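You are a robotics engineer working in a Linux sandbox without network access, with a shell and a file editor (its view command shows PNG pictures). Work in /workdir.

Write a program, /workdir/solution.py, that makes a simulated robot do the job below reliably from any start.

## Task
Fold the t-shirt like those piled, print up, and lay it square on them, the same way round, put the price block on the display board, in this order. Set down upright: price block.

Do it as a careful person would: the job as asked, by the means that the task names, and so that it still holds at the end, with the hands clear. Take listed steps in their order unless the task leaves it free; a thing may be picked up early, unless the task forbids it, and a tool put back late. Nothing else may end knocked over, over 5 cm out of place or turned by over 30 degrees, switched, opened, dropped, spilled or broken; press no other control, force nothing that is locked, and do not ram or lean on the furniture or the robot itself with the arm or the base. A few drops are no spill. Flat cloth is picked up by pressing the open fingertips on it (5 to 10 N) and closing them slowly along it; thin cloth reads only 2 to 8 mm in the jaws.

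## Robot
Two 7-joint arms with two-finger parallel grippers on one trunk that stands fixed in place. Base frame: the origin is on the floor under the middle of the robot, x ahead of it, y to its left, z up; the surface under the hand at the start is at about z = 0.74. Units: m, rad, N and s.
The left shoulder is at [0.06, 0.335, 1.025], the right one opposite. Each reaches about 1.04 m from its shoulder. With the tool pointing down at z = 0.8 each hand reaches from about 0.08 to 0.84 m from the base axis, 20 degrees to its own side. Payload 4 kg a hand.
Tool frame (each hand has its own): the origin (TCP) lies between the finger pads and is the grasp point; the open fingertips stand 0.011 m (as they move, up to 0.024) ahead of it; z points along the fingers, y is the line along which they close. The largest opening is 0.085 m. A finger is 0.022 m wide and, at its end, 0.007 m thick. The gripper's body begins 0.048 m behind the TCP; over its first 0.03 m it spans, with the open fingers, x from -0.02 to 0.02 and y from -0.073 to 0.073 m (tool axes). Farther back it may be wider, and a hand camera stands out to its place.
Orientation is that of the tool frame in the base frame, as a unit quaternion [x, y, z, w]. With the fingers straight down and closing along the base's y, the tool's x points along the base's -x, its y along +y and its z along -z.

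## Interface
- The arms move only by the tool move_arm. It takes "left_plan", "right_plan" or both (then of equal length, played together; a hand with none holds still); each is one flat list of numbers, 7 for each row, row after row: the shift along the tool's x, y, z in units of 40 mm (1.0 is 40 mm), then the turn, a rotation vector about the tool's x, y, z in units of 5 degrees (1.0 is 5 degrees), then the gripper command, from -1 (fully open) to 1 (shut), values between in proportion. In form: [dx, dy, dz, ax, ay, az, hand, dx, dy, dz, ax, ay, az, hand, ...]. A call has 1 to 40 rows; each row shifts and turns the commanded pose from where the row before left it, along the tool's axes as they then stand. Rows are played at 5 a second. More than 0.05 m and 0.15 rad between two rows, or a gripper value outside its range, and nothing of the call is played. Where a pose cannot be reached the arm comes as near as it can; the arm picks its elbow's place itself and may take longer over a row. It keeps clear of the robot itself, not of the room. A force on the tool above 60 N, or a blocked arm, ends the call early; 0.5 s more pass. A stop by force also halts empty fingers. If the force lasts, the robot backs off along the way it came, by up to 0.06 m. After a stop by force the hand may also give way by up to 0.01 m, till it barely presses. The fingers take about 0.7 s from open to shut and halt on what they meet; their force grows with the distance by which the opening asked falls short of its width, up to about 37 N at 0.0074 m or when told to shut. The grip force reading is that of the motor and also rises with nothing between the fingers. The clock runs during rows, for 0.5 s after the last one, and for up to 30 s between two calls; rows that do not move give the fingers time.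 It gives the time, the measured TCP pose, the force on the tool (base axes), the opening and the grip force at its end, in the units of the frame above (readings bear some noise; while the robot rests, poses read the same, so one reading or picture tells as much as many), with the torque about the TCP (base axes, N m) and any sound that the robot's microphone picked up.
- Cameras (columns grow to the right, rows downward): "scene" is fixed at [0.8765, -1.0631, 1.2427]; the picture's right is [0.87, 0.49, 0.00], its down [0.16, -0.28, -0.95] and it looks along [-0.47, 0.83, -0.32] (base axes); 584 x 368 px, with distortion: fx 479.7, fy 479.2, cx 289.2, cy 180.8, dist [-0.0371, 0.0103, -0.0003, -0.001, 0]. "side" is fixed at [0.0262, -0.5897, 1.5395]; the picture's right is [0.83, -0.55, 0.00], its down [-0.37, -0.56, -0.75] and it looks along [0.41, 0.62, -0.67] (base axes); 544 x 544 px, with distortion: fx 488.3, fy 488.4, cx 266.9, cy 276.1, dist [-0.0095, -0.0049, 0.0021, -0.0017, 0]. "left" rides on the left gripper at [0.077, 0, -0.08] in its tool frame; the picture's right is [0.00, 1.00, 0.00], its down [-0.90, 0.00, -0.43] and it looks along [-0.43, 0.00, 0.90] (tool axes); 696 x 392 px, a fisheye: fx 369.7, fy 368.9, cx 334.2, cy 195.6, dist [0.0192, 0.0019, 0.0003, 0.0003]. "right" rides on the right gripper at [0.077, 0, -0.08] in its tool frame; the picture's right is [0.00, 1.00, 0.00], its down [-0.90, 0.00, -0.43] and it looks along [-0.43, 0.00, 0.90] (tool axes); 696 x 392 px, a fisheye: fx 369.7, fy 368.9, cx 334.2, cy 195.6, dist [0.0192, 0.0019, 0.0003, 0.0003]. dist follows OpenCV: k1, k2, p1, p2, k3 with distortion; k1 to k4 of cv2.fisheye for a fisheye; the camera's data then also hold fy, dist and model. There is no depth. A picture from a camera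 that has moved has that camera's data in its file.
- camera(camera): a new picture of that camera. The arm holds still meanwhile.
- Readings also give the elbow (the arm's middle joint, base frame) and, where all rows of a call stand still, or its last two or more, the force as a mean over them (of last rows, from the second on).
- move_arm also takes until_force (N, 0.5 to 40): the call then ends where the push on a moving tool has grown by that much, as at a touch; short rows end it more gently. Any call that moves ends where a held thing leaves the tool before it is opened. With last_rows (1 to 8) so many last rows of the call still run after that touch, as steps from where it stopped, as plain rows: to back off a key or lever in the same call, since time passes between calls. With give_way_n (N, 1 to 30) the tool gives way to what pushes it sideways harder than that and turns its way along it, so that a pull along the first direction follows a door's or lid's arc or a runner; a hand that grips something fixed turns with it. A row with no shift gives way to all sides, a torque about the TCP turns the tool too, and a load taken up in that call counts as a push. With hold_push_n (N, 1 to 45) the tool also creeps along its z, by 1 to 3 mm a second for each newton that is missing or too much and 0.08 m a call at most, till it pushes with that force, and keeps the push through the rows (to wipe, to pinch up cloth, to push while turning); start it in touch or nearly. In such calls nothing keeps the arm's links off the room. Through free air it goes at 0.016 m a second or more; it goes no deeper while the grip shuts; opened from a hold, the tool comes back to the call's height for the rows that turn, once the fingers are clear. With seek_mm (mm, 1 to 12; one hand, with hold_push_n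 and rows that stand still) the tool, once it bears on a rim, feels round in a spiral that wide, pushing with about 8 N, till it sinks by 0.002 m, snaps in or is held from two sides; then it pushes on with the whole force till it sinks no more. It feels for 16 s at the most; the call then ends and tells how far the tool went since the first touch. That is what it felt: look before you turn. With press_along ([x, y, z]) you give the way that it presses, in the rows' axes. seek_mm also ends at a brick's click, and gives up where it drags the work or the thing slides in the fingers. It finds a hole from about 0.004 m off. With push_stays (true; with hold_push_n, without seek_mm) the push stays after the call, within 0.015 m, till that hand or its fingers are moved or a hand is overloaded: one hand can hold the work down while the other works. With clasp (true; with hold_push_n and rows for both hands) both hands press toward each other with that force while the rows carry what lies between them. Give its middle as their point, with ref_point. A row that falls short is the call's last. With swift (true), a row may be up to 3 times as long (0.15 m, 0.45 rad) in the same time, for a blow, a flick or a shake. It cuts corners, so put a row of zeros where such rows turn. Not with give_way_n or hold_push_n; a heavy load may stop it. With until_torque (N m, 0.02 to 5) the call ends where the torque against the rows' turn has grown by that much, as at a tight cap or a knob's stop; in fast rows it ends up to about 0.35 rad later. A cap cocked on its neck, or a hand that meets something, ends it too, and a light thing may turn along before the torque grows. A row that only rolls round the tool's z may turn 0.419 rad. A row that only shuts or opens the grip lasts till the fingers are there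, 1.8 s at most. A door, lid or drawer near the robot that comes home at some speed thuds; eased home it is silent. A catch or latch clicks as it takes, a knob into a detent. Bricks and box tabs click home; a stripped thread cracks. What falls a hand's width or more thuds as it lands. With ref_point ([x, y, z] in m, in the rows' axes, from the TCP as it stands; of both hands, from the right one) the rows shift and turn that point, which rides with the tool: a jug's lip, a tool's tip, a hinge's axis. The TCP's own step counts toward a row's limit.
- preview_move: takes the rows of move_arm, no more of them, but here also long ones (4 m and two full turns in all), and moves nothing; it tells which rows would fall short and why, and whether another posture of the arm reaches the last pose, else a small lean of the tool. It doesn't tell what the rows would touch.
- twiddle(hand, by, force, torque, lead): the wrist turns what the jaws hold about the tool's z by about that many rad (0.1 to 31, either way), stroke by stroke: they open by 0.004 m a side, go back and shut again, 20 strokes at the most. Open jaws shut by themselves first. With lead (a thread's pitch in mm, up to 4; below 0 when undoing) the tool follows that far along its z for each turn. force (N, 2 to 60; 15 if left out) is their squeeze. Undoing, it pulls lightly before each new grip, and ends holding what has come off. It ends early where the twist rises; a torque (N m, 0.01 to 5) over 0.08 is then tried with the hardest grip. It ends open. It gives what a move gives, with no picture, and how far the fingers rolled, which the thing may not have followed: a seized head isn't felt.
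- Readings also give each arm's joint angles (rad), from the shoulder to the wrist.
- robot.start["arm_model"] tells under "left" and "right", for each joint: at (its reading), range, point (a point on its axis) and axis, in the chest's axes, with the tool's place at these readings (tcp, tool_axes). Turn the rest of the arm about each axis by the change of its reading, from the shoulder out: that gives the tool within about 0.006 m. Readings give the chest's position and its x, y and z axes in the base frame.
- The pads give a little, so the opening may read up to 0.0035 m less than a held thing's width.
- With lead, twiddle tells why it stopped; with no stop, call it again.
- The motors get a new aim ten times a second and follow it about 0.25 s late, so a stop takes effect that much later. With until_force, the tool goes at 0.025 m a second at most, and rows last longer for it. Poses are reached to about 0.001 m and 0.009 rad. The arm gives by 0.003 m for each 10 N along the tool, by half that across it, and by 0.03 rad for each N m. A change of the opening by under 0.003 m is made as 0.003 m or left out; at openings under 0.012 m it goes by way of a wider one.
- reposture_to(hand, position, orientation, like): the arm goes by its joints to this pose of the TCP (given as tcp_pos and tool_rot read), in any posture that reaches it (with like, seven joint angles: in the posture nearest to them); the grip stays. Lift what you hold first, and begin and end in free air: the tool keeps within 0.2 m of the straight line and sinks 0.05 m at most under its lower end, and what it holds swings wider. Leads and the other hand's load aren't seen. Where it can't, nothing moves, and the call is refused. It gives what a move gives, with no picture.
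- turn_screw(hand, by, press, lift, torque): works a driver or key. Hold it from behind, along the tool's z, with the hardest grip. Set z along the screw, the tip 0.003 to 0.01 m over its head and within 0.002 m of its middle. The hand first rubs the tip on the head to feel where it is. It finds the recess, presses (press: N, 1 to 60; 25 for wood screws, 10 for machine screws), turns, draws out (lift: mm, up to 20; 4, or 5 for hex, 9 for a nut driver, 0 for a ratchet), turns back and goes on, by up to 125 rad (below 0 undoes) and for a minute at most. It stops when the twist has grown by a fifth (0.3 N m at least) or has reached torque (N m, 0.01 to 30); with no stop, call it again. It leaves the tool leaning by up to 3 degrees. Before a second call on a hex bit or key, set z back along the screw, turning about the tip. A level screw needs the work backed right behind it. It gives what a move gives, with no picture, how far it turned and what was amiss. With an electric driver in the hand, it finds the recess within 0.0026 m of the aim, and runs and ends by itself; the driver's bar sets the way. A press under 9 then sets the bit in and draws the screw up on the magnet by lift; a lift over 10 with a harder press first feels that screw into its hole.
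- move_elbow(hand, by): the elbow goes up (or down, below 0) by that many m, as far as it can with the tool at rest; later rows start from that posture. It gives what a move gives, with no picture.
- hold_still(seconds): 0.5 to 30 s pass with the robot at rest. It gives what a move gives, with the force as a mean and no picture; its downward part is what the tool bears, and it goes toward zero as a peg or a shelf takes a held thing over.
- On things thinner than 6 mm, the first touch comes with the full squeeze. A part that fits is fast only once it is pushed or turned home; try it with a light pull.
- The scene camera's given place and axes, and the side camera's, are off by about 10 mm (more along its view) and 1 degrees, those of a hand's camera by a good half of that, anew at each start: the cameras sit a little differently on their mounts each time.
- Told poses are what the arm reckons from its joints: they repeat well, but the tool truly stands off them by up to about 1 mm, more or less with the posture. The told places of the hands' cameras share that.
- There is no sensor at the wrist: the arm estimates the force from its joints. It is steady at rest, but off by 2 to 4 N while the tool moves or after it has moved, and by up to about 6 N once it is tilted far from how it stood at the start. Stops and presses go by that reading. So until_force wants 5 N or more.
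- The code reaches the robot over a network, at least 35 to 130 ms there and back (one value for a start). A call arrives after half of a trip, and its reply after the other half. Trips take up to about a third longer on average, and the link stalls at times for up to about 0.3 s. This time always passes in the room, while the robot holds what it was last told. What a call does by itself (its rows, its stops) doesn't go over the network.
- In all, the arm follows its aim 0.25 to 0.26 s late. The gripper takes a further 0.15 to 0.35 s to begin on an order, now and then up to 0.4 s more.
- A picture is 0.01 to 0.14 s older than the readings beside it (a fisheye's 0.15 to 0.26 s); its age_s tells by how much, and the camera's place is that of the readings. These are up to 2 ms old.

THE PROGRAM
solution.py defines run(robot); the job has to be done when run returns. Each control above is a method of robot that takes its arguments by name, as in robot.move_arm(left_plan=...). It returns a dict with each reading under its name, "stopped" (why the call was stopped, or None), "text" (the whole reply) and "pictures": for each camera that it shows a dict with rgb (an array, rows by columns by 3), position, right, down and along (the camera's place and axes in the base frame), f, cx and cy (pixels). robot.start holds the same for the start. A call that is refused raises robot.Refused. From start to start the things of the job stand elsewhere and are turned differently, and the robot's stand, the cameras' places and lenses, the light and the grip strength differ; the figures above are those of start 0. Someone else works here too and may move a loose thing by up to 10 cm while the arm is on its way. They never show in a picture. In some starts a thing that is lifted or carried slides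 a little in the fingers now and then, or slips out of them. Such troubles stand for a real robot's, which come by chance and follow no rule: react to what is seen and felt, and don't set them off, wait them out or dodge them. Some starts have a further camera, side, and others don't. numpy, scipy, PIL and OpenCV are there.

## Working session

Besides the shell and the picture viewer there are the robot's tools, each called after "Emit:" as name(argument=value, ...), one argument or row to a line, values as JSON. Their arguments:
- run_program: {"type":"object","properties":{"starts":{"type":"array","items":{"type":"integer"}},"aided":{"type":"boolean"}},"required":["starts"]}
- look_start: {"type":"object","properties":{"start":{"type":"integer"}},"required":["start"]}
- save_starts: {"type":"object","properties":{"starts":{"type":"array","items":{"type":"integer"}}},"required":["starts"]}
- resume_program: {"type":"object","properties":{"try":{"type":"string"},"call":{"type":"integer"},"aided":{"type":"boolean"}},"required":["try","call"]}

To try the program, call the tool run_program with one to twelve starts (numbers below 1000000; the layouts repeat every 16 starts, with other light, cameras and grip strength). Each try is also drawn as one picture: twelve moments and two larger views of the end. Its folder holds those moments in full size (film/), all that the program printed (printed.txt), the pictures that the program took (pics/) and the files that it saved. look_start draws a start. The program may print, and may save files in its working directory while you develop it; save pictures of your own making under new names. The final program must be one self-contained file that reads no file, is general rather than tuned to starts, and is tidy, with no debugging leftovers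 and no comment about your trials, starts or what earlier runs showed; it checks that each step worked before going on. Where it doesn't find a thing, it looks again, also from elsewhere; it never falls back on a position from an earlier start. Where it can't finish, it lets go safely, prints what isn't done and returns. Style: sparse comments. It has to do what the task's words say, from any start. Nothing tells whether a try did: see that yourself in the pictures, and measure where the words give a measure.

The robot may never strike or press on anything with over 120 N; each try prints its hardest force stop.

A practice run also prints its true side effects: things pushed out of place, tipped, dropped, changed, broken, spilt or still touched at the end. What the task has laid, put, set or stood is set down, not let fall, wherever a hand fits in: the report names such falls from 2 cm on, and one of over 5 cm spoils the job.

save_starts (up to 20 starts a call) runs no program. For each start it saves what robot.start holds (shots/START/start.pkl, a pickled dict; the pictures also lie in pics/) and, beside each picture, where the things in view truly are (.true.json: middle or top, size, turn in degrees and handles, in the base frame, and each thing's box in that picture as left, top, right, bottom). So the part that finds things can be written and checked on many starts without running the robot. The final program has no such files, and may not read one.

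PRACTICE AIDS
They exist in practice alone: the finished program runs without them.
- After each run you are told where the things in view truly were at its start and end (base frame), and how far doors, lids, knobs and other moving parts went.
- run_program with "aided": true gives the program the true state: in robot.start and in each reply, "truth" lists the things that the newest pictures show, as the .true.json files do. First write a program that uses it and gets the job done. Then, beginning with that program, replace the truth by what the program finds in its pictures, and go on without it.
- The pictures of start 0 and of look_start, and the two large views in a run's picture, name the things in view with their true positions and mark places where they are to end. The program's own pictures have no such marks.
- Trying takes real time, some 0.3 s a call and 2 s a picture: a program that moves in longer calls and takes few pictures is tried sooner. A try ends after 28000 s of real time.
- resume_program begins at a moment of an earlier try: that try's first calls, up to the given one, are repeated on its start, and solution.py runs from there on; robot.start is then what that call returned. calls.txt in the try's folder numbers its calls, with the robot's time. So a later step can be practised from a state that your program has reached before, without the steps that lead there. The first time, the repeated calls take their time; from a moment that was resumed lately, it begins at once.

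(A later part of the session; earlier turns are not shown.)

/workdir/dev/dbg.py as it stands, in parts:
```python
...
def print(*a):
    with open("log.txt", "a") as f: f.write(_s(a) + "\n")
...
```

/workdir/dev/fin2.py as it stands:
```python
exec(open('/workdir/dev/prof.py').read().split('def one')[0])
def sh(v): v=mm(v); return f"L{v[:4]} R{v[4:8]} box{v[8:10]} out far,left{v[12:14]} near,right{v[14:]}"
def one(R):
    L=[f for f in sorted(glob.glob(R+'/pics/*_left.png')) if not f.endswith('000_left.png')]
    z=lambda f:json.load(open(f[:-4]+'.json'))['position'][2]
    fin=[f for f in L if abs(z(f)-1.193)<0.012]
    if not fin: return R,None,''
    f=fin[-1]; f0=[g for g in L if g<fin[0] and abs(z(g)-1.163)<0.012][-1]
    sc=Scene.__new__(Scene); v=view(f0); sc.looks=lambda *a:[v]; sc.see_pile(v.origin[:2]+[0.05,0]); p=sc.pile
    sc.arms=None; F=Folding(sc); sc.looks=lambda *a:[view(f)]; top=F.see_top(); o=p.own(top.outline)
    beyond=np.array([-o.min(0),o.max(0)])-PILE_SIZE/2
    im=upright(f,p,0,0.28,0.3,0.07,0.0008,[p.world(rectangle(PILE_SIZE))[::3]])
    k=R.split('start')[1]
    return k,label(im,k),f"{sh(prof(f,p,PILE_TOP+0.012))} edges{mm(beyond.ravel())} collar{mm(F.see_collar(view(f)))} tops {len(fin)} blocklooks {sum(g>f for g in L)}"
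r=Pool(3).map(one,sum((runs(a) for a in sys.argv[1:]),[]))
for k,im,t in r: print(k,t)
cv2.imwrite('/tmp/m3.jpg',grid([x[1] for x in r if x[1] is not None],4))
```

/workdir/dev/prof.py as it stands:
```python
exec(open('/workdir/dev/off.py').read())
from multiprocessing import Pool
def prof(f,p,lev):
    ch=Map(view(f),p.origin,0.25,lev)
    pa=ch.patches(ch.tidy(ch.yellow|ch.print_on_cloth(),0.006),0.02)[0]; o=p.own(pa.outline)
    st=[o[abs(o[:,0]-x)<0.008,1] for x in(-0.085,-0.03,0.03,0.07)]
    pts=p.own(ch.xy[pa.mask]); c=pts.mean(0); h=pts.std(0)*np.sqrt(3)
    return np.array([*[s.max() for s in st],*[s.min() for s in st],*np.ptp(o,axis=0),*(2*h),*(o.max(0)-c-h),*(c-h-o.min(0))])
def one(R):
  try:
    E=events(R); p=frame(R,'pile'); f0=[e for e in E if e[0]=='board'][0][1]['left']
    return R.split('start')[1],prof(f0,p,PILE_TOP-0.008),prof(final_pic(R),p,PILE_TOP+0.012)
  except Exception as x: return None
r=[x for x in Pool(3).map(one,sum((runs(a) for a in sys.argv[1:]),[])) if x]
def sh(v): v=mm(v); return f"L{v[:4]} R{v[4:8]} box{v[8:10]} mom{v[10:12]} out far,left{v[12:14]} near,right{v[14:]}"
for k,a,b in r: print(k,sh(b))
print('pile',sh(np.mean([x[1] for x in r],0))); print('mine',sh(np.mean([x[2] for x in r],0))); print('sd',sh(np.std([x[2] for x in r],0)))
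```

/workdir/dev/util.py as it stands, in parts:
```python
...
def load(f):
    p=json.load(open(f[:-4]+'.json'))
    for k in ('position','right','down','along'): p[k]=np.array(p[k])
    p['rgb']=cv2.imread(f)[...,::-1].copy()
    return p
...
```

```bash
cd /workdir && python3 dev/fin2.py 051; cat runs/051_*/printed.txt
```

```text
184 L[81, 82, 85, 87] R[-79, -82, -84, -84] box[227, 171] out far,left[6, 5] near,right[6, 3] edges[13, -10, -14, -8] collar[97, 4] tops 1 blocklooks 3
185 L[88, 91, 98, 98] R[-83, -89, -93, -94] box[239, 194] out far,left[8, 7] near,right[5, 7] edges[6, 0, 4, 5] collar[115, 3] tops 2 blocklooks 3
186 L[89, 96, 99, 99] R[-84, -84, -90, -94] box[236, 193] out far,left[8, 5] near,right[6, 8] edges[5, 0, 3, 4] collar[109, 10] tops 2 blocklooks 5
187 L[87, 93, 99, 100] R[-82, -82, -88, -91] box[239, 191] out far,left[8, 7] near,right[7, 5] edges[6, -4, 4, 6] collar[113, 4] tops 3 blocklooks 5
188 L[85, 88, 95, 97] R[-81, -84, -86, -86] box[232, 183] out far,left[9, 7] near,right[5, 3] edges[1, -8, 1, 2] collar[107, 10] tops 1 blocklooks 3
189 L[84, 92, 98, 98] R[-80, -83, -84, -88] box[226, 186] out far,left[6, 8] near,right[5, 6] edges[12, -7, -15, 4] collar[129, 14] tops 1 blocklooks 3
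190 L[82, 86, 89, 91] R[-95, -93, -96, -98] box[238, 189] out far,left[9, 8] near,right[7, 4] edges[8, 4, 1, -4] collar[109, 0] tops 2 blocklooks 4
191 L[81, 84, 92, 97] R[-88, -93, -99, -101] box[236, 199] out far,left[8, 12] near,right[12, 6] edges[11, 7, -4, 3] collar[103, 0] tops 2 blocklooks 3
192 L[80, 83, 90, 90] R[-80, -82, -89, -90] box[228, 180] out far,left[8, 7] near,right[9, 5] edges[8, -5, -9, -4] collar[101, 6] tops 1 blocklooks 3
193 L[82, 83, 86, 88] R[-80, -82, -88, -95] box[235, 183] out far,left[10, 4] near,right[5, 11] edges[5, 0, 1, -7] collar[105, -9] tops 1 blocklooks 3
194 L[79, 85, 94, 96] R[-79, -82, -90, -94] box[230, 191] out far,left[8, 10] near,right[8, 9] edges[6, -1, -5, 3] collar[102, 18] tops 1 blocklooks 3
195 L[80, 83, 87, 89] R[-79, -82, -91, -93] box[233, 184] out far,left[6, 6] near,right[6, 8] edges[1, -1, 3, -5] collar[113, -1] tops 1 blocklooks 3
```

View /tmp/m3.jpg

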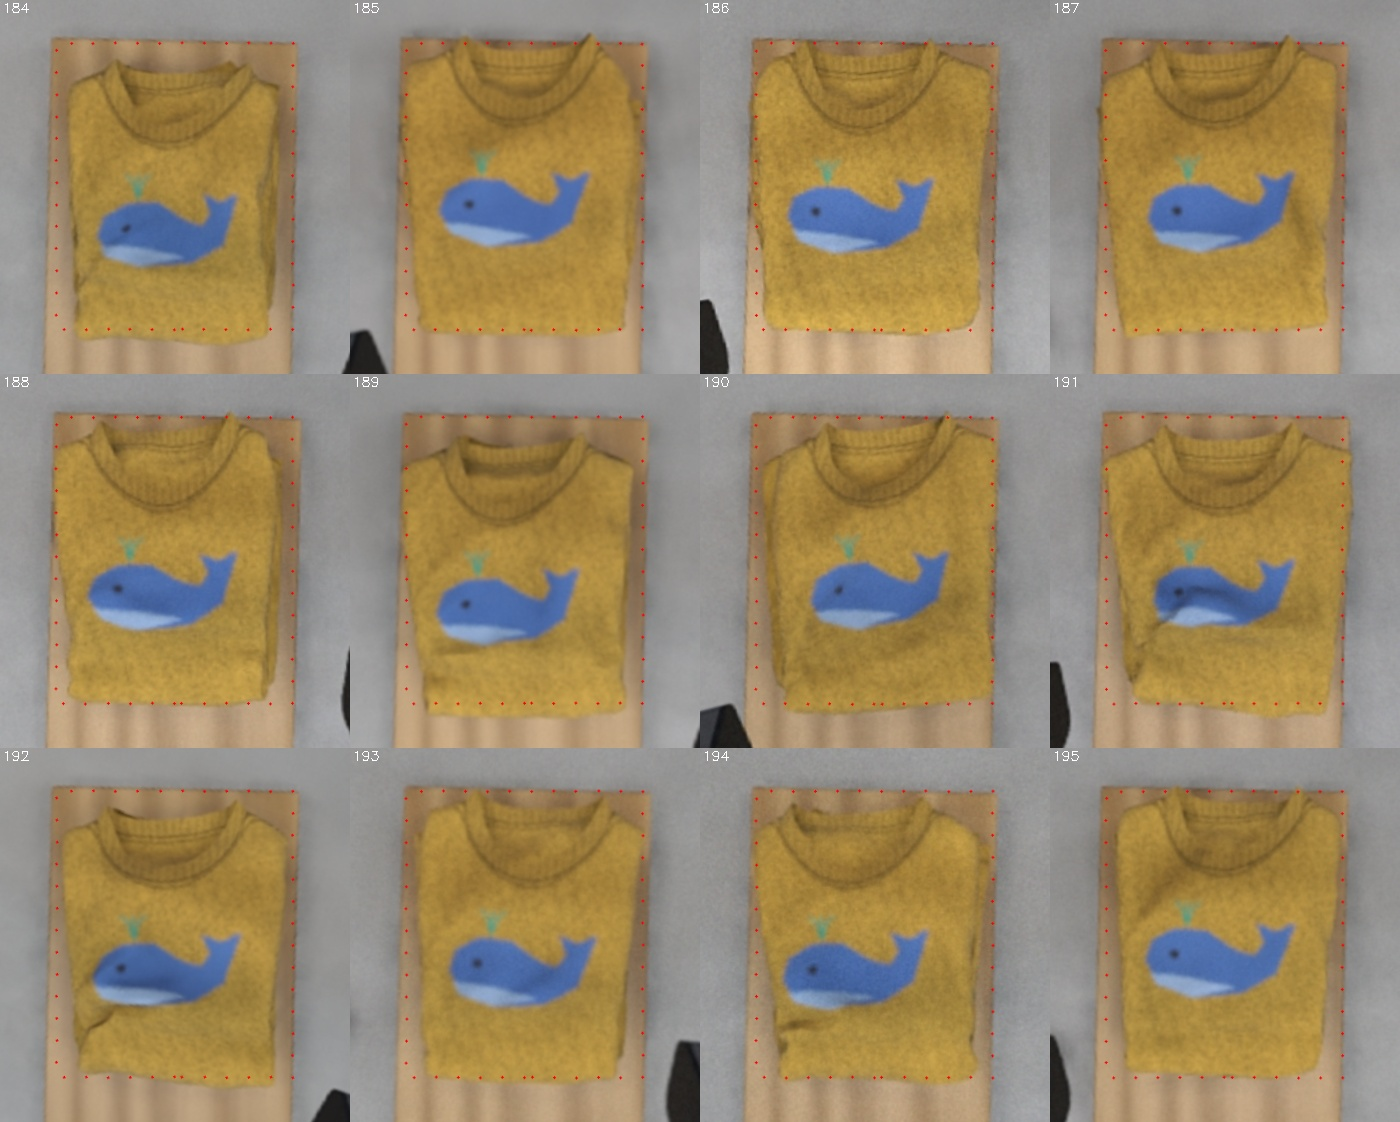

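```bash
cd /workdir; md5sum solution.py; wc -l solution.py; ls; ls runs | tail -15; ls runs/051_start186 runs/051_start186/pics; tail -45 runs/051_start186/calls.txt | cut -c1-200
```

```text
32b9b2a48769e1f31b123f97d2aedc65  solution.py
1170 solution.py
dev
pics
runs
shots
solution.py
src
start0
050_start176
050_start179
050_start7
051_start184
051_start185
051_start186
051_start187
051_start188
051_start189
051_start190
051_start191
051_start192
051_start193
051_start194
051_start195
runs/051_start186:
calls.txt
film
film.png
pics
printed.txt
solution.py

runs/051_start186/pics:
000_left.json
000_left.png
000_right.json
000_right.png
000_scene.json
000_scene.png
000_side.json
000_side.png
004_left.json
004_left.png
006_right.json
006_right.png
011_right.json
011_right.png
020_right.json
020_right.png
030_right.json
030_right.png
040_right.json
040_right.png
048_right.json
048_right.png
056_right.json
056_right.png
064_right.json
064_right.png
073_left.json
073_left.png
075_right.json
075_right.png
084_left.json
084_left.png
085_right.json
085_right.png
091_left.json
091_left.png
096_left.json
096_left.png
100_left.json
100_left.png
102_left.json
102_left.png
104_left.json
104_left.png
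106_left.json
106_left.png
117_left.json
117_left.png
mount_left.npy
47 129.7 s camera
48 132.9 s move_arm
49 137.4 s move_arm
50 140.9 s move_arm
51 143.1 s move_arm
52 145.0 s move_arm
53 147.1 s move_arm
54 147.2 s camera
55 150.1 s move_arm
56 150.2 s camera
57 154.2 s move_arm
58 157.4 s move_elbow
59 159.9 s move_arm
60 162.4 s move_arm
61 166.0 s move_arm
62 169.4 s move_arm
63 169.4 s camera
64 169.5 s camera
65 171.0 s move_arm
66 173.8 s move_arm
67 175.4 s move_arm
68 178.6 s move_arm
69 178.7 s camera
70 181.7 s move_arm
71 188.0 s move_arm
72 190.4 s move_arm
73 190.5 s camera
74 192.5 s move_arm
75 194.8 s reposture_to
76 194.9 s camera
77 197.5 s move_arm
78 197.5 s camera
79 199.5 s move_arm
80 199.6 s camera
81 201.3 s move_arm
82 201.4 s camera
83 203.6 s move_arm
84 206.7 s move_arm
85 208.5 s move_arm
86 210.7 s move_arm
87 213.1 s move_arm
88 215.4 s move_arm
89 217.3 s move_arm
90 219.9 s reposture_to
91 220.0 s camera
```

```bash
cd /workdir; ls src; wc -l src/*; cat dev/fin2.py
```

```text
a_head.py
b_arm.py
c_view.py
d_shapes.py
e_scene.py
f_fold.py
g_block.py
   40 src/a_head.py
  208 src/b_arm.py
  204 src/c_view.py
   37 src/d_shapes.py
   94 src/e_scene.py
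  439 src/f_fold.py
  148 src/g_block.py
 1170 total
exec(open('/workdir/dev/prof.py').read().split('def one')[0])
def sh(v): v=mm(v); return f"L{v[:4]} R{v[4:8]} box{v[8:10]} out far,left{v[12:14]} near,right{v[14:]}"
def one(R):
    L=[f for f in sorted(glob.glob(R+'/pics/*_left.png')) if not f.endswith('000_left.png')]
    z=lambda f:json.load(open(f[:-4]+'.json'))['position'][2]
    fin=[f for f in L if abs(z(f)-1.193)<0.012]
    if not fin: return R,None,''
    f=fin[-1]; f0=[g for g in L if g<fin[0] and abs(z(g)-1.163)<0.012][-1]
    sc=Scene.__new__(Scene); v=view(f0); sc.looks=lambda *a:[v]; sc.see_pile(v.origin[:2]+[0.05,0]); p=sc.pile
    sc.arms=None; F=Folding(sc); sc.looks=lambda *a:[view(f)]; top=F.see_top(); o=p.own(top.outline)
    beyond=np.array([-o.min(0),o.max(0)])-PILE_SIZE/2
    im=upright(f,p,0,0.28,0.3,0.07,0.0008,[p.world(rectangle(PILE_SIZE))[::3]])
    k=R.split('start')[1]
    return k,label(im,k),f"{sh(prof(f,p,PILE_TOP+0.012))} edges{mm(beyond.ravel())} collar{mm(F.see_collar(view(f)))} tops {len(fin)} blocklooks {sum(g>f for g in L)}"
r=Pool(3).map(one,sum((runs(a) for a in sys.argv[1:]),[]))
for k,im,t in r: print(k,t)
cv2.imwrite('/tmp/m3.jpg',grid([x[1] for x in r if x[1] is not None],4))
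```

```bash
cd /workdir; cat src/g_block.py; for s in 184 186 187 190; do echo == $s; python3 - <<E
import glob,json
for f in sorted(glob.glob('runs/051_start$s/pics/*.json'))[-7:]:
    print(f.split('/')[-1],[round(x,3) for x in json.load(open(f))['position']])
E
tail -22 runs/051_start$s/calls.txt | awk '{printf "%s ",$4}'; echo; done
```

```text
# ---------------------------------------------------------------- the price block

def head_side(view, block, level):
    """For a block that lies lettering up, whether its head is ahead (1) or behind (-1); 0 for one that stands."""
    along = np.linspace(-0.009, 0.009, 18)
    xy = block.world(np.stack(np.meshgrid(along, np.arange(-0.018, 0.018, 0.0005), indexing="ij"), -1))
    uv = view.project(np.dstack([xy, np.full(xy.shape[:2], TABLE + level)]))
    red, green = (sample(view.rgb[..., c].astype(float), uv) for c in (0, 1))
    fine, coarse = (cv2.GaussianBlur(green, (0, 0), s, sigmaY=0.5) for s in (1.2, 8))
    ink = (fine - coarse).std(1) / red.mean()
    # The gap between the two lines is nearer to the head.
    return int(np.sign(along[ink.argmin()])) if np.median(ink) > 0.03 else 0


def effort(frame, lean):
    return max(0, *strain("left", pose(frame.origin, 0, lean * frame.ahead, frame.angle, BLOCK[1])))


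class Pricing:
    TIPPING = (-25, 45)

    def __init__(self, scene):
        self.scene, self.arms = scene, scene.arms
        self.free = (-BOARD_SIZE[0] / 2, scene.board.own(scene.pile.origin)[0] - PILE_SIZE[0] / 2 - 0.01)

    def goal(self):
        """The middle of the board's free strip in front of the pile."""
        board = self.scene.board
        return Frame(board.world([np.mean(self.free), 0]), board.angle)

    def tipping_place(self):
        """A place beside the board where the hand has room to tip a fallen block upright."""
        places = (Frame(self.scene.board.world([along, side * 0.26]), -side * angle)
                  for side in (1, -1) for along in (-0.02, 0.03, -0.07) for angle in range(0, 76, 15))
        return min(places, key=lambda place: max(effort(place, 1.3 * lean) for lean in self.TIPPING))

    def on_board(self, xy, margin=0):
        return (abs(self.scene.board.own(xy)) < BOARD_SIZE / 2 + margin).all()

    def spot(self, view, near, reach):
        """The block's frame and the side of its head; None if the picture doesn't show it."""
        chart = Map(view, near, reach, BLOCK[2], 0.002)
        for rough in chart.patches(chart.red, 0.0008):
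            close = Map(view, rough.middle, 0.08, BLOCK[2] + BOARD_TOP * self.on_board(rough.middle), 0.001)
            for patch in close.patches(close.red, 0.0008):
                block, misfit = fit_box(patch, BLOCK)
                if misfit < 0.006:
                    return block, head_side(view, block, close.height)
        return None

    def find(self):
        near = self.scene.board.world([-0.08, 0.06])
        for view in self.scene.looks("left", near, 0.38):
            found = self.scene.see_board(view, near) and self.spot(view, near, 0.4)
            if found:
                return found
        raise Trouble("the price block is not to be seen")

    def hand_at(self, frame, lean, z, opening=BLOCK[1] - 0.012):
        return pose(frame.origin, z + 0.007, lean * frame.ahead, frame.angle, opening)

    def check_grip(self):
        if not -0.006 < self.arms.width("left") - BLOCK[1] < 0.012:
            raise Trouble("the price block is not in the fingers")

    def grip(self, block, lean):
        """Grips the block by its ends, following it if it is moved meanwhile. Tells where it then is."""
        a = self.arms
        for _ in range(5):
            floor = BOARD_TOP * self.on_board(block.origin, 0.047)
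            clear = alter(a.at["left"], z=max(a.at["left"][2], 0.13))
            a.go({"left": [clear] + [self.hand_at(block, lean, z, OPEN) for z in (0.12, floor + 0.045, floor + 0.045)]})
            found = self.spot(self.scene.view("left"), block.origin, 0.2)
            if not found:
                raise Trouble("the price block has been moved")
            before, block = block, found[0]
            if norm(before.origin - block.origin) < 0.012 and abs(before.angle - block.angle) < 45:
                break
        a.go({"left": [self.hand_at(block, lean, floor + z, 0.075) for z in (0.045, 0)] + [self.hand_at(block, lean, floor)] * 4}, 0.02)
        self.check_grip()
        return block

    def round_pile(self, start, end):
        """The corners on the way from one place to another."""
        front = self.goal()

        def way_out(along, across):
            aside = np.sign(across) * 0.165
            return [[along, max(across, aside, key=abs)], [0.004, aside]] if along > 0.015 and abs(across) > 0.11 else []

        start, end = front.own([start, end])
        if start[1] * end[1] > 0 and min(abs(start[1]), abs(end[1])) > 0.15:
            return []
        return [front.world(p) for p in way_out(*start) + way_out(*end)[::-1]]

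    def hop(self, way, rise):
        """Lifts the block, carries it over the poses and lowers it at the last till it bears."""
        a = self.arms
        a.go({"left": [alter(s, z=a.at["left"][2] + rise) for s in [a.at["left"], *way]]}, 0.02)
        self.check_grip()
        a.feel("left", way[-1], 6)

    def move(self, block, to, leans=None):
        """leans: the hand's as it picks the block up and as it sets it down."""
        lean = min((8, 4, 0, -4, -8, 16, 24), key=lambda t: max(effort(block, t), effort(to, t)))
        first, last = leans or (lean, lean)
        block = self.grip(block, first)
        places = [block.origin, *self.round_pile(block.origin, to.origin), to.origin]
        *way, end = (self.hand_at(Frame(p, to.angle), last, BOARD_TOP * self.on_board(to.origin) - 0.005) for p in places)
        if self.on_board(to.origin):
            # The block may slide down in the fingers, so its height is felt again before it could shove the board.
            edge = next(p for p in np.linspace(*places[-2:], 200) if self.on_board(p, 0.013))
            self.hop([*way, alter(end, xy=edge)], 2 * BOARD_TOP)
            self.hop([end], 1.5 * BOARD_TOP)
        else:
            self.hop([*way, end], 2 * BOARD_TOP)

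    def let_go(self):
        s = alter(self.arms.at["left"], opening=0.078)
        self.arms.go({"left": [s, s, s, alter(s, up=0.04), alter(s, z=max(s[2] + 0.04, 0.17))]}, 0.03)

    def run(self):
        for tries_left in range(8, -1, -1):
            block, head = self.find()
            to = self.tipping_place() if head else self.goal()
            there = norm(block.origin - to.origin) < 0.02
            if there and self.on_board(block.world(rectangle(BLOCK[:2]))):
                return
            if tries_left:
                tipping = head and there and abs(block.angle - to.angle) < 15
                with suppress(Trouble):
                    self.move(block, to, self.TIPPING[::head] if tipping else None)
                self.let_go()
        raise Trouble("the price block would not stand on the board")


def run(robot):
    to_do = ["fold the t-shirt and lay it on the pile", "put the price block on the display board"]
    scene = Scene(robot, Arms(robot))
    folding = Folding(scene)
    try:
        folding.run()
        to_do.pop(0)
        Pricing(scene).run()
    except (Trouble, robot.Refused) as trouble:
        with suppress(Trouble, robot.Refused):
            folding.put_down()
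        print(f"Not done: {'; '.join(to_do)} ({trouble}).")
== 184
077_right.json [0.517, -0.243, 1.145]
086_left.json [0.484, 0.209, 0.966]
087_right.json [0.488, 0.158, 0.968]
093_left.json [0.586, 0.197, 1.194]
096_left.json [0.462, 0.245, 1.123]
098_left.json [0.516, 0.404, 0.895]
109_left.json [0.463, 0.244, 1.124]
move_arm camera camera move_arm move_arm move_arm move_arm camera move_arm reposture_to camera move_arm camera move_arm move_arm move_arm move_arm move_arm move_arm move_arm reposture_to camera 
== 186
091_left.json [0.572, 0.226, 1.195]
096_left.json [0.572, 0.227, 1.195]
100_left.json [0.469, 0.307, 1.124]
102_left.json [0.545, 0.427, 0.887]
104_left.json [0.492, 0.45, 0.888]
106_left.json [0.477, 0.454, 0.887]
117_left.json [0.47, 0.306, 1.124]
move_arm move_arm move_arm camera move_arm reposture_to camera move_arm camera move_arm camera move_arm camera move_arm move_arm move_arm move_arm move_arm move_arm move_arm reposture_to camera 
== 187
108_left.json [0.588, 0.246, 1.196]
113_left.json [0.589, 0.245, 1.196]
116_left.json [0.486, 0.324, 1.124]
118_left.json [0.542, 0.453, 0.893]
120_left.json [0.487, 0.565, 0.894]
123_left.json [0.502, 0.508, 0.894]
133_left.json [0.488, 0.324, 1.123]
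move_arm move_arm move_arm camera move_arm reposture_to camera move_arm camera move_arm camera move_arm camera move_arm move_arm move_arm move_arm move_arm move_arm move_arm reposture_to camera 
== 190
089_right.json [0.413, 0.546, 0.942]
095_left.json [0.542, 0.667, 1.194]
100_left.json [0.542, 0.668, 1.195]
103_left.json [0.447, 0.758, 1.125]
105_left.json [0.478, 0.92, 0.895]
108_left.json [0.567, 0.909, 0.895]
117_left.json [0.445, 0.757, 1.123]
move_arm move_arm camera move_arm move_arm move_arm camera move_elbow move_arm camera move_arm camera move_arm camera move_arm move_arm move_arm move_arm move_arm move_arm move_arm camera 
```

Emit:
run_program(
  starts=[196,197,198,199,200,201,202,203,204,205,206,207],
)

```text
start 196: the program ran to its end; ended at 224 s after 87 calls; force stops 0; side effects: none; picture: runs/052_start196/film.png
truly, at the start (base frame, m): yellow t-shirt middle [0.443, -0.579, 0.772], its own corners (two of the hem, then the upper outer ends) [[0.364, -0.569, 0.741], [0.437, -0.575, 0.741], [0.473, -0.685, 0.741], [0.403, -0.493, 0.741]], the middle of its top edge [0.521, -0.617, 0.745], 21% lying open; price block middle [0.411, 0.31, 0.758], turned -92.0 degrees; display board top [0.377, 0.084, 0.752], turned -88.0 degrees; folded yellow t-shirt middle [0.54, 0.087, 0.783], turned -88.0 degrees; display board middle [0.507, 0.088, 0.746], turned -88.0 degrees; folded yellow t-shirt middle [0.543, 0.09, 0.762], turned -89.0 degrees
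truly, at the end (base frame, m): yellow t-shirt middle [0.525, 0.092, 0.808], its own corners (two of the hem, then the upper outer ends) [[0.617, 0.139, 0.795], [0.615, 0.068, 0.805], [0.565, 0.142, 0.809], [0.58, 0.04, 0.812]], the middle of its top edge [0.646, 0.103, 0.796], 25% lying open; price block middle [0.376, 0.081, 0.77], turned -88.0 degrees; display board top [0.377, 0.084, 0.752], turned -88.0 degrees; folded yellow t-shirt middle [0.54, 0.087, 0.783], turned -88.0 degrees; display board middle [0.507, 0.088, 0.746], turned -88.0 degrees; folded yellow t-shirt middle [0.543, 0.09, 0.762], turned -89.0 degrees

start 197: the program ran to its end; ended at 218 s after 87 calls; force stops 0; side effects: none; picture: runs/052_start197/film.png
truly, at the start (base frame, m): yellow t-shirt middle [0.505, -0.269, 0.772], its own corners (two of the hem, then the upper outer ends) [[0.426, -0.275, 0.741], [0.498, -0.265, 0.741], [0.557, -0.366, 0.741], [0.447, -0.193, 0.741]], the middle of its top edge [0.589, -0.289, 0.745], 21% lying open; price block middle [0.473, 0.503, 0.758], turned -101.0 degrees; display board top [0.426, 0.291, 0.752], turned -88.0 degrees; folded yellow t-shirt middle [0.589, 0.295, 0.783], turned -87.0 degrees; folded yellow t-shirt middle [0.592, 0.298, 0.762], turned -88.0 degrees; display board middle [0.556, 0.296, 0.746], turned -88.0 degrees
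truly, at the end (base frame, m): yellow t-shirt middle [0.584, 0.293, 0.807], its own corners (two of the hem, then the upper outer ends) [[0.672, 0.335, 0.8], [0.668, 0.239, 0.797], [0.607, 0.298, 0.811], [0.638, 0.25, 0.805]], the middle of its top edge [0.707, 0.303, 0.791], 28% lying open; price block middle [0.428, 0.29, 0.77], turned -88.0 degrees; display board top [0.426, 0.291, 0.752], turned -88.0 degrees; folded yellow t-shirt middle [0.589, 0.295, 0.783], turned -87.0 degrees; display board middle [0.556, 0.296, 0.746], turned -88.0 degrees; folded yellow t-shirt middle [0.592, 0.299, 0.762], turned -88.0 degrees

start 198: the program ran to its end; ended at 211 s after 88 calls; force stops 0; side effects: none; picture: runs/052_start198/film.png
truly, at the start (base frame, m): yellow t-shirt middle [0.707, -0.388, 0.772], its own corners (two of the hem, then the upper outer ends) [[0.63, -0.367, 0.741], [0.701, -0.383, 0.741], [0.722, -0.497, 0.741], [0.679, -0.298, 0.741]], the middle of its top edge [0.779, -0.436, 0.745], 20% lying open; price block middle [0.599, 0.504, 0.758], turned -114.0 degrees; display board top [0.57, 0.258, 0.752], turned -95.0 degrees; folded yellow t-shirt middle [0.732, 0.241, 0.783], turned -95.0 degrees; display board middle [0.699, 0.246, 0.746], turned -95.0 degrees; folded yellow t-shirt middle [0.735, 0.243, 0.762], turned -96.0 degrees
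truly, at the end (base frame, m): yellow t-shirt middle [0.724, 0.243, 0.805], its own corners (two of the hem, then the upper outer ends) [[0.807, 0.296, 0.795], [0.8, 0.187, 0.798], [0.777, 0.283, 0.809], [0.798, 0.21, 0.796]], the middle of its top edge [0.851, 0.22, 0.793], 29% lying open; price block middle [0.57, 0.255, 0.77], turned -96.0 degrees; display board top [0.57, 0.258, 0.752], turned -95.0 degrees; folded yellow t-shirt middle [0.732, 0.24, 0.783], turned -95.0 degrees; display board middle [0.699, 0.246, 0.746], turned -95.0 degrees; folded yellow t-shirt middle [0.735, 0.243, 0.762], turned -96.0 degrees

start 199: the program ran to its end; ended at 242 s after 108 calls; force stops 0; side effects: none; picture: runs/052_start199/film.png
truly, at the start (base frame, m): yellow t-shirt middle [0.389, -0.446, 0.772], its own corners (two of the hem, then the upper outer ends) [[0.313, -0.467, 0.741], [0.382, -0.444, 0.741], [0.458, -0.532, 0.741], [0.32, -0.382, 0.741]], the middle of its top edge [0.476, -0.451, 0.745], 21% lying open; price block middle [0.358, 0.454, 0.758], turned -83.0 degrees; display board top [0.311, 0.197, 0.752], turned -93.0 degrees; folded yellow t-shirt middle [0.474, 0.187, 0.783], turned -92.0 degrees; folded yellow t-shirt middle [0.477, 0.19, 0.762], turned -94.0 degrees; display board middle [0.441, 0.191, 0.746], turned -93.0 degrees
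truly, at the end (base frame, m): yellow t-shirt middle [0.463, 0.185, 0.807], its own corners (two of the hem, then the upper outer ends) [[0.55, 0.265, 0.795], [0.528, 0.137, 0.796], [0.514, 0.208, 0.805], [0.513, 0.145, 0.813]], the middle of its top edge [0.588, 0.181, 0.795], 29% lying open; price block middle [0.312, 0.199, 0.77], turned -93.0 degrees; display board top [0.311, 0.197, 0.752], turned -93.0 degrees; folded yellow t-shirt middle [0.474, 0.187, 0.783], turned -92.0 degrees; folded yellow t-shirt middle [0.477, 0.19, 0.762], turned -94.0 degrees; display board middle [0.441, 0.191, 0.746], turned -93.0 degrees

start 200: the program ran to its end; ended at 206 s after 84 calls; force stops 0; side effects: none; picture: runs/052_start200/film.png
truly, at the start (base frame, m): yellow t-shirt middle [0.563, -0.428, 0.772], its own corners (two of the hem, then the upper outer ends) [[0.484, -0.43, 0.741], [0.557, -0.425, 0.741], [0.609, -0.529, 0.741], [0.511, -0.35, 0.741]], the middle of its top edge [0.647, -0.454, 0.745], 20% lying open; price block middle [0.456, 0.411, 0.758], turned -96.0 degrees; display board top [0.423, 0.177, 0.752], turned -83.0 degrees; folded yellow t-shirt middle [0.585, 0.196, 0.783], turned -82.0 degrees; folded yellow t-shirt middle [0.587, 0.2, 0.762], turned -83.0 degrees; display board middle [0.552, 0.194, 0.746], turned -83.0 degrees
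truly, at the end (base frame, m): yellow t-shirt middle [0.573, 0.195, 0.807], its own corners (two of the hem, then the upper outer ends) [[0.652, 0.24, 0.803], [0.672, 0.173, 0.798], [0.581, 0.236, 0.807], [0.619, 0.14, 0.804]], the middle of its top edge [0.695, 0.207, 0.795], 26% lying open; price block middle [0.421, 0.18, 0.77], turned -83.0 degrees; display board top [0.423, 0.177, 0.752], turned -83.0 degrees; folded yellow t-shirt middle [0.585, 0.196, 0.783], turned -82.0 degrees; display board middle [0.552, 0.194, 0.746], turned -83.0 degrees; folded yellow t-shirt middle [0.587, 0.2, 0.762], turned -83.0 degrees

start 201: the program ran to its end; ended at 198 s after 81 calls; force stops 0; side effects: none; picture: runs/052_start201/film.png
truly, at the start (base frame, m): yellow t-shirt middle [0.601, -0.461, 0.772], its own corners (two of the hem, then the upper outer ends) [[0.522, -0.471, 0.741], [0.594, -0.458, 0.741], [0.656, -0.556, 0.741], [0.541, -0.388, 0.741]], the middle of its top edge [0.686, -0.479, 0.745], 20% lying open; price block middle [0.585, 0.46, 0.758], turned -72.0 degrees; display board top [0.532, 0.229, 0.752], turned -103.0 degrees; folded yellow t-shirt middle [0.691, 0.191, 0.783], turned -102.0 degrees; display board middle [0.659, 0.2, 0.746], turned -103.0 degrees; folded yellow t-shirt middle [0.694, 0.193, 0.762], turned -103.0 degrees
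truly, at the end (base frame, m): yellow t-shirt middle [0.681, 0.192, 0.806], its own corners (two of the hem, then the upper outer ends) [[0.777, 0.208, 0.804], [0.763, 0.121, 0.798], [0.733, 0.228, 0.808], [0.701, 0.126, 0.802]], the middle of its top edge [0.798, 0.169, 0.795], 27% lying open; price block middle [0.53, 0.228, 0.77], turned -103.0 degrees; display board top [0.532, 0.229, 0.752], turned -103.0 degrees; folded yellow t-shirt middle [0.691, 0.191, 0.783], turned -102.0 degrees; display board middle [0.659, 0.2, 0.746], turned -103.0 degrees; folded yellow t-shirt middle [0.694, 0.193, 0.762], turned -103.0 degrees

start 202: the program ran to its end; ended at 237 s after 92 calls; force stops 0; side effects: none; picture: runs/052_start202/film.png
truly, at the start (base frame, m): yellow t-shirt middle [0.622, -0.397, 0.772], its own corners (two of the hem, then the upper outer ends) [[0.547, -0.37, 0.741], [0.617, -0.391, 0.741], [0.63, -0.507, 0.741], [0.601, -0.304, 0.741]], the middle of its top edge [0.691, -0.45, 0.745], 20% lying open; price block middle [0.481, 0.453, 0.758], turned -114.0 degrees; display board top [0.411, 0.251, 0.752], turned -99.0 degrees; folded yellow t-shirt middle [0.572, 0.224, 0.783], turned -98.0 degrees; folded yellow t-shirt middle [0.575, 0.226, 0.762], turned -100.0 degrees; display board middle [0.539, 0.231, 0.746], turned -99.0 degrees
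truly, at the end (base frame, m): yellow t-shirt middle [0.56, 0.222, 0.807], its own corners (two of the hem, then the upper outer ends) [[0.656, 0.23, 0.797], [0.636, 0.181, 0.799], [0.596, 0.264, 0.817], [0.601, 0.166, 0.816]], the middle of its top edge [0.678, 0.2, 0.795], 26% lying open; price block middle [0.41, 0.253, 0.77], turned -99.0 degrees; display board top [0.411, 0.251, 0.752], turned -99.0 degrees; folded yellow t-shirt middle [0.572, 0.224, 0.783], turned -98.0 degrees; display board middle [0.539, 0.231, 0.746], turned -99.0 degrees; folded yellow t-shirt middle [0.575, 0.226, 0.762], turned -100.0 degrees

start 203: the program ran to its end; ended at 194 s after 84 calls; force stops 0; side effects: none; picture: runs/052_start203/film.png
truly, at the start (base frame, m): yellow t-shirt middle [0.592, -0.377, 0.772], its own corners (two of the hem, then the upper outer ends) [[0.514, -0.393, 0.741], [0.584, -0.375, 0.741], [0.655, -0.467, 0.741], [0.526, -0.309, 0.741]], the middle of its top edge [0.678, -0.387, 0.745], 21% lying open; price block middle [0.478, 0.461, 0.758], turned -99.0 degrees; display board top [0.424, 0.271, 0.752], turned -99.0 degrees; folded yellow t-shirt middle [0.585, 0.242, 0.783], turned -99.0 degrees; folded yellow t-shirt middle [0.588, 0.245, 0.762], turned -100.0 degrees; display board middle [0.553, 0.25, 0.746], turned -99.0 degrees
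truly, at the end (base frame, m): yellow t-shirt middle [0.576, 0.245, 0.806], its own corners (two of the hem, then the upper outer ends) [[0.669, 0.254, 0.798], [0.648, 0.185, 0.805], [0.623, 0.27, 0.815], [0.628, 0.184, 0.807]], the middle of its top edge [0.697, 0.225, 0.795], 28% lying open; price block middle [0.426, 0.275, 0.77], turned -100.0 degrees; display board top [0.424, 0.271, 0.752], turned -99.0 degrees; folded yellow t-shirt middle [0.585, 0.242, 0.783], turned -99.0 degrees; display board middle [0.553, 0.25, 0.746], turned -99.0 degrees; folded yellow t-shirt middle [0.588, 0.245, 0.762], turned -100.0 degrees

start 204: the program ran to its end; ended at 209 s after 92 calls; force stops 0; side effects: none; picture: runs/052_start204/film.png
truly, at the start (base frame, m): yellow t-shirt middle [0.678, -0.338, 0.772], its own corners (two of the hem, then the upper outer ends) [[0.599, -0.327, 0.741], [0.672, -0.333, 0.741], [0.707, -0.444, 0.741], [0.639, -0.252, 0.741]], the middle of its top edge [0.756, -0.377, 0.745], 21% lying open; price block middle [0.587, 0.545, 0.758], turned -91.0 degrees; display board top [0.509, 0.3, 0.752], turned -93.0 degrees; folded yellow t-shirt middle [0.672, 0.289, 0.783], turned -92.0 degrees; display board middle [0.639, 0.293, 0.746], turned -93.0 degrees; folded yellow t-shirt middle [0.675, 0.292, 0.762], turned -94.0 degrees
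truly, at the end (base frame, m): yellow t-shirt middle [0.664, 0.285, 0.809], its own corners (two of the hem, then the upper outer ends) [[0.772, 0.345, 0.795], [0.75, 0.248, 0.806], [0.698, 0.311, 0.811], [0.706, 0.254, 0.81]], the middle of its top edge [0.781, 0.282, 0.795], 27% lying open; price block middle [0.511, 0.295, 0.77], turned -93.0 degrees; display board top [0.509, 0.3, 0.752], turned -93.0 degrees; folded yellow t-shirt middle [0.672, 0.289, 0.783], turned -92.0 degrees; folded yellow t-shirt middle [0.675, 0.292, 0.762], turned -94.0 degrees; display board middle [0.639, 0.293, 0.746], turned -93.0 degrees

start 205: the program ran to its end; ended at 212 s after 86 calls; force stops 0; side effects: none; picture: runs/052_start205/film.png
truly, at the start (base frame, m): yellow t-shirt middle [0.645, -0.473, 0.772], its own corners (two of the hem, then the upper outer ends) [[0.57, -0.448, 0.741], [0.64, -0.467, 0.741], [0.655, -0.583, 0.741], [0.623, -0.381, 0.741]], the middle of its top edge [0.715, -0.525, 0.745], 20% lying open; price block middle [0.534, 0.4, 0.758], turned -64.0 degrees; display board top [0.452, 0.15, 0.752], turned -85.0 degrees; folded yellow t-shirt middle [0.615, 0.161, 0.783], turned -84.0 degrees; folded yellow t-shirt middle [0.618, 0.165, 0.762], turned -86.0 degrees; display board middle [0.582, 0.161, 0.746], turned -85.0 degrees
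truly, at the end (base frame, m): yellow t-shirt middle [0.605, 0.166, 0.809], its own corners (two of the hem, then the upper outer ends) [[0.686, 0.191, 0.797], [0.692, 0.136, 0.804], [0.647, 0.188, 0.82], [0.665, 0.111, 0.811]], the middle of its top edge [0.73, 0.181, 0.796], 27% lying open; price block middle [0.454, 0.149, 0.77], turned -86.0 degrees; display board top [0.452, 0.15, 0.752], turned -85.0 degrees; folded yellow t-shirt middle [0.615, 0.161, 0.783], turned -84.0 degrees; display board middle [0.582, 0.161, 0.746], turned -85.0 degrees; folded yellow t-shirt middle [0.618, 0.165, 0.762], turned -86.0 degrees

start 206: the program ran to its end; ended at 230 s after 92 calls; force stops 0; side effects: none; picture: runs/052_start206/film.png
truly, at the start (base frame, m): yellow t-shirt middle [0.518, 0.024, 0.772], its own corners (two of the hem, then the upper outer ends) [[0.447, -0.013, 0.741], [0.51, 0.024, 0.741], [0.603, -0.046, 0.741], [0.436, 0.072, 0.741]], the middle of its top edge [0.604, 0.037, 0.745], 20% lying open; price block middle [0.413, 0.911, 0.758], turned -81.0 degrees; display board top [0.381, 0.712, 0.752], turned -105.0 degrees; display board middle [0.507, 0.678, 0.746], turned -105.0 degrees; folded yellow t-shirt middle [0.538, 0.667, 0.783], turned -105.0 degrees
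truly, at the end (base frame, m): yellow t-shirt middle [0.515, 0.664, 0.809], its own corners (two of the hem, then the upper outer ends) [[0.608, 0.687, 0.801], [0.58, 0.604, 0.797], [0.559, 0.662, 0.821], [0.563, 0.601, 0.803]], the middle of its top edge [0.64, 0.644, 0.795], 27% lying open; price block middle [0.377, 0.712, 0.77], turned -105.0 degrees; display board top [0.381, 0.712, 0.752], turned -105.0 degrees; folded yellow t-shirt middle [0.538, 0.671, 0.783], turned -104.0 degrees; display board middle [0.507, 0.678, 0.746], turned -105.0 degrees; folded yellow t-shirt middle [0.542, 0.67, 0.762], turned -106.0 degrees

start 207: the program ran to its end; ended at 225 s after 90 calls; force stops 0; side effects: none; picture: runs/052_start207/film.png
truly, at the start (base frame, m): yellow t-shirt middle [0.459, -0.403, 0.772], its own corners (two of the hem, then the upper outer ends) [[0.382, -0.422, 0.741], [0.452, -0.401, 0.741], [0.526, -0.491, 0.741], [0.392, -0.337, 0.741]], the middle of its top edge [0.546, -0.411, 0.745], 21% lying open; price block middle [0.43, 0.504, 0.758], turned -69.0 degrees; display board top [0.365, 0.31, 0.752], turned -93.0 degrees; folded yellow t-shirt middle [0.528, 0.298, 0.783], turned -93.0 degrees; folded yellow t-shirt middle [0.531, 0.301, 0.762], turned -94.0 degrees; display board middle [0.495, 0.302, 0.746], turned -93.0 degrees
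truly, at the end (base frame, m): yellow t-shirt middle [0.51, 0.298, 0.806], its own corners (two of the hem, then the upper outer ends) [[0.61, 0.337, 0.795], [0.61, 0.253, 0.798], [0.537, 0.334, 0.811], [0.552, 0.24, 0.804]], the middle of its top edge [0.626, 0.293, 0.795], 27% lying open; price block middle [0.364, 0.308, 0.77], turned -94.0 degrees; display board top [0.365, 0.31, 0.752], turned -93.0 degrees; folded yellow t-shirt middle [0.528, 0.298, 0.783], turned -93.0 degrees; display board middle [0.495, 0.302, 0.746], turned -93.0 degrees; folded yellow t-shirt middle [0.531, 0.301, 0.762], turned -94.0 degrees
```

```bash
cd /workdir; python3 dev/fin2.py 052; for s in $(seq 196 207); do echo -n "$s: "; cat runs/052_start$s/printed.txt | head -3; echo; done
```

```text
196 L[83, 91, 98, 96] R[-82, -84, -87, -87] box[230, 185] out far,left[10, 8] near,right[6, 4] edges[5, -7, -4, 3] collar[101, 22] tops 1 blocklooks 3
197 L[81, 86, 93, 93] R[-86, -94, -98, -100] box[241, 194] out far,left[11, 7] near,right[8, 9] edges[3, 5, 9, -1] collar[118, 3] tops 1 blocklooks 3
198 L[81, 88, 98, 100] R[-85, -88, -95, -96] box[243, 196] out far,left[6, 10] near,right[6, 5] edges[6, 2, 8, 5] collar[119, -9] tops 1 blocklooks 3
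199 L[85, 91, 99, 100] R[-95, -95, -98, -95] box[239, 198] out far,left[9, 10] near,right[9, 3] edges[6, 4, 4, 5] collar[111, 11] tops 1 blocklooks 5
200 L[81, 83, 94, 87] R[-80, -83, -90, -90] box[235, 186] out far,left[10, 11] near,right[7, 7] edges[4, -4, 2, 1] collar[107, 0] tops 1 blocklooks 3
201 L[84, 87, 93, 98] R[-80, -85, -92, -92] box[235, 191] out far,left[9, 10] near,right[6, 6] edges[2, -1, 4, 3] collar[131, -4] tops 1 blocklooks 3
202 L[80, 84, 89, 91] R[-80, -82, -91, -94] box[238, 185] out far,left[7, 6] near,right[9, 9] edges[7, -1, 1, -3] collar[134, -1] tops 1 blocklooks 3
203 L[85, 87, 93, 93] R[-80, -82, -90, -95] box[240, 189] out far,left[7, 5] near,right[7, 10] edges[7, 1, 4, -1] collar[115, 6] tops 1 blocklooks 3
204 L[78, 81, 88, 92] R[-92, -93, -94, -91] box[237, 187] out far,left[13, 10] near,right[7, 1] edges[3, 0, 6, -2] collar[112, 1] tops 1 blocklooks 5
205 L[85, 91, 97, 96] R[-80, -83, -86, -86] box[236, 184] out far,left[7, 6] near,right[6, 6] edges[3, -8, 4, 3] collar[114, 17] tops 1 blocklooks 3
206 L[82, 86, 87, 89] R[-91, -97, -102, -81] box[242, 192] out far,left[12, 6] near,right[10, 11] edges[17, 8, -4, -5] collar[101, 2] tops 3 blocklooks 3
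207 L[82, 90, 99, 100] R[-84, -87, -93, -96] box[229, 196] out far,left[8, 10] near,right[6, 8] edges[10, 2, -10, 5] collar[96, 2] tops 1 blocklooks 5
196: 
197: 
198: 
199: 
200: 
201: 
202: 
203: 
204: 
205: 
206: 
207: 
```

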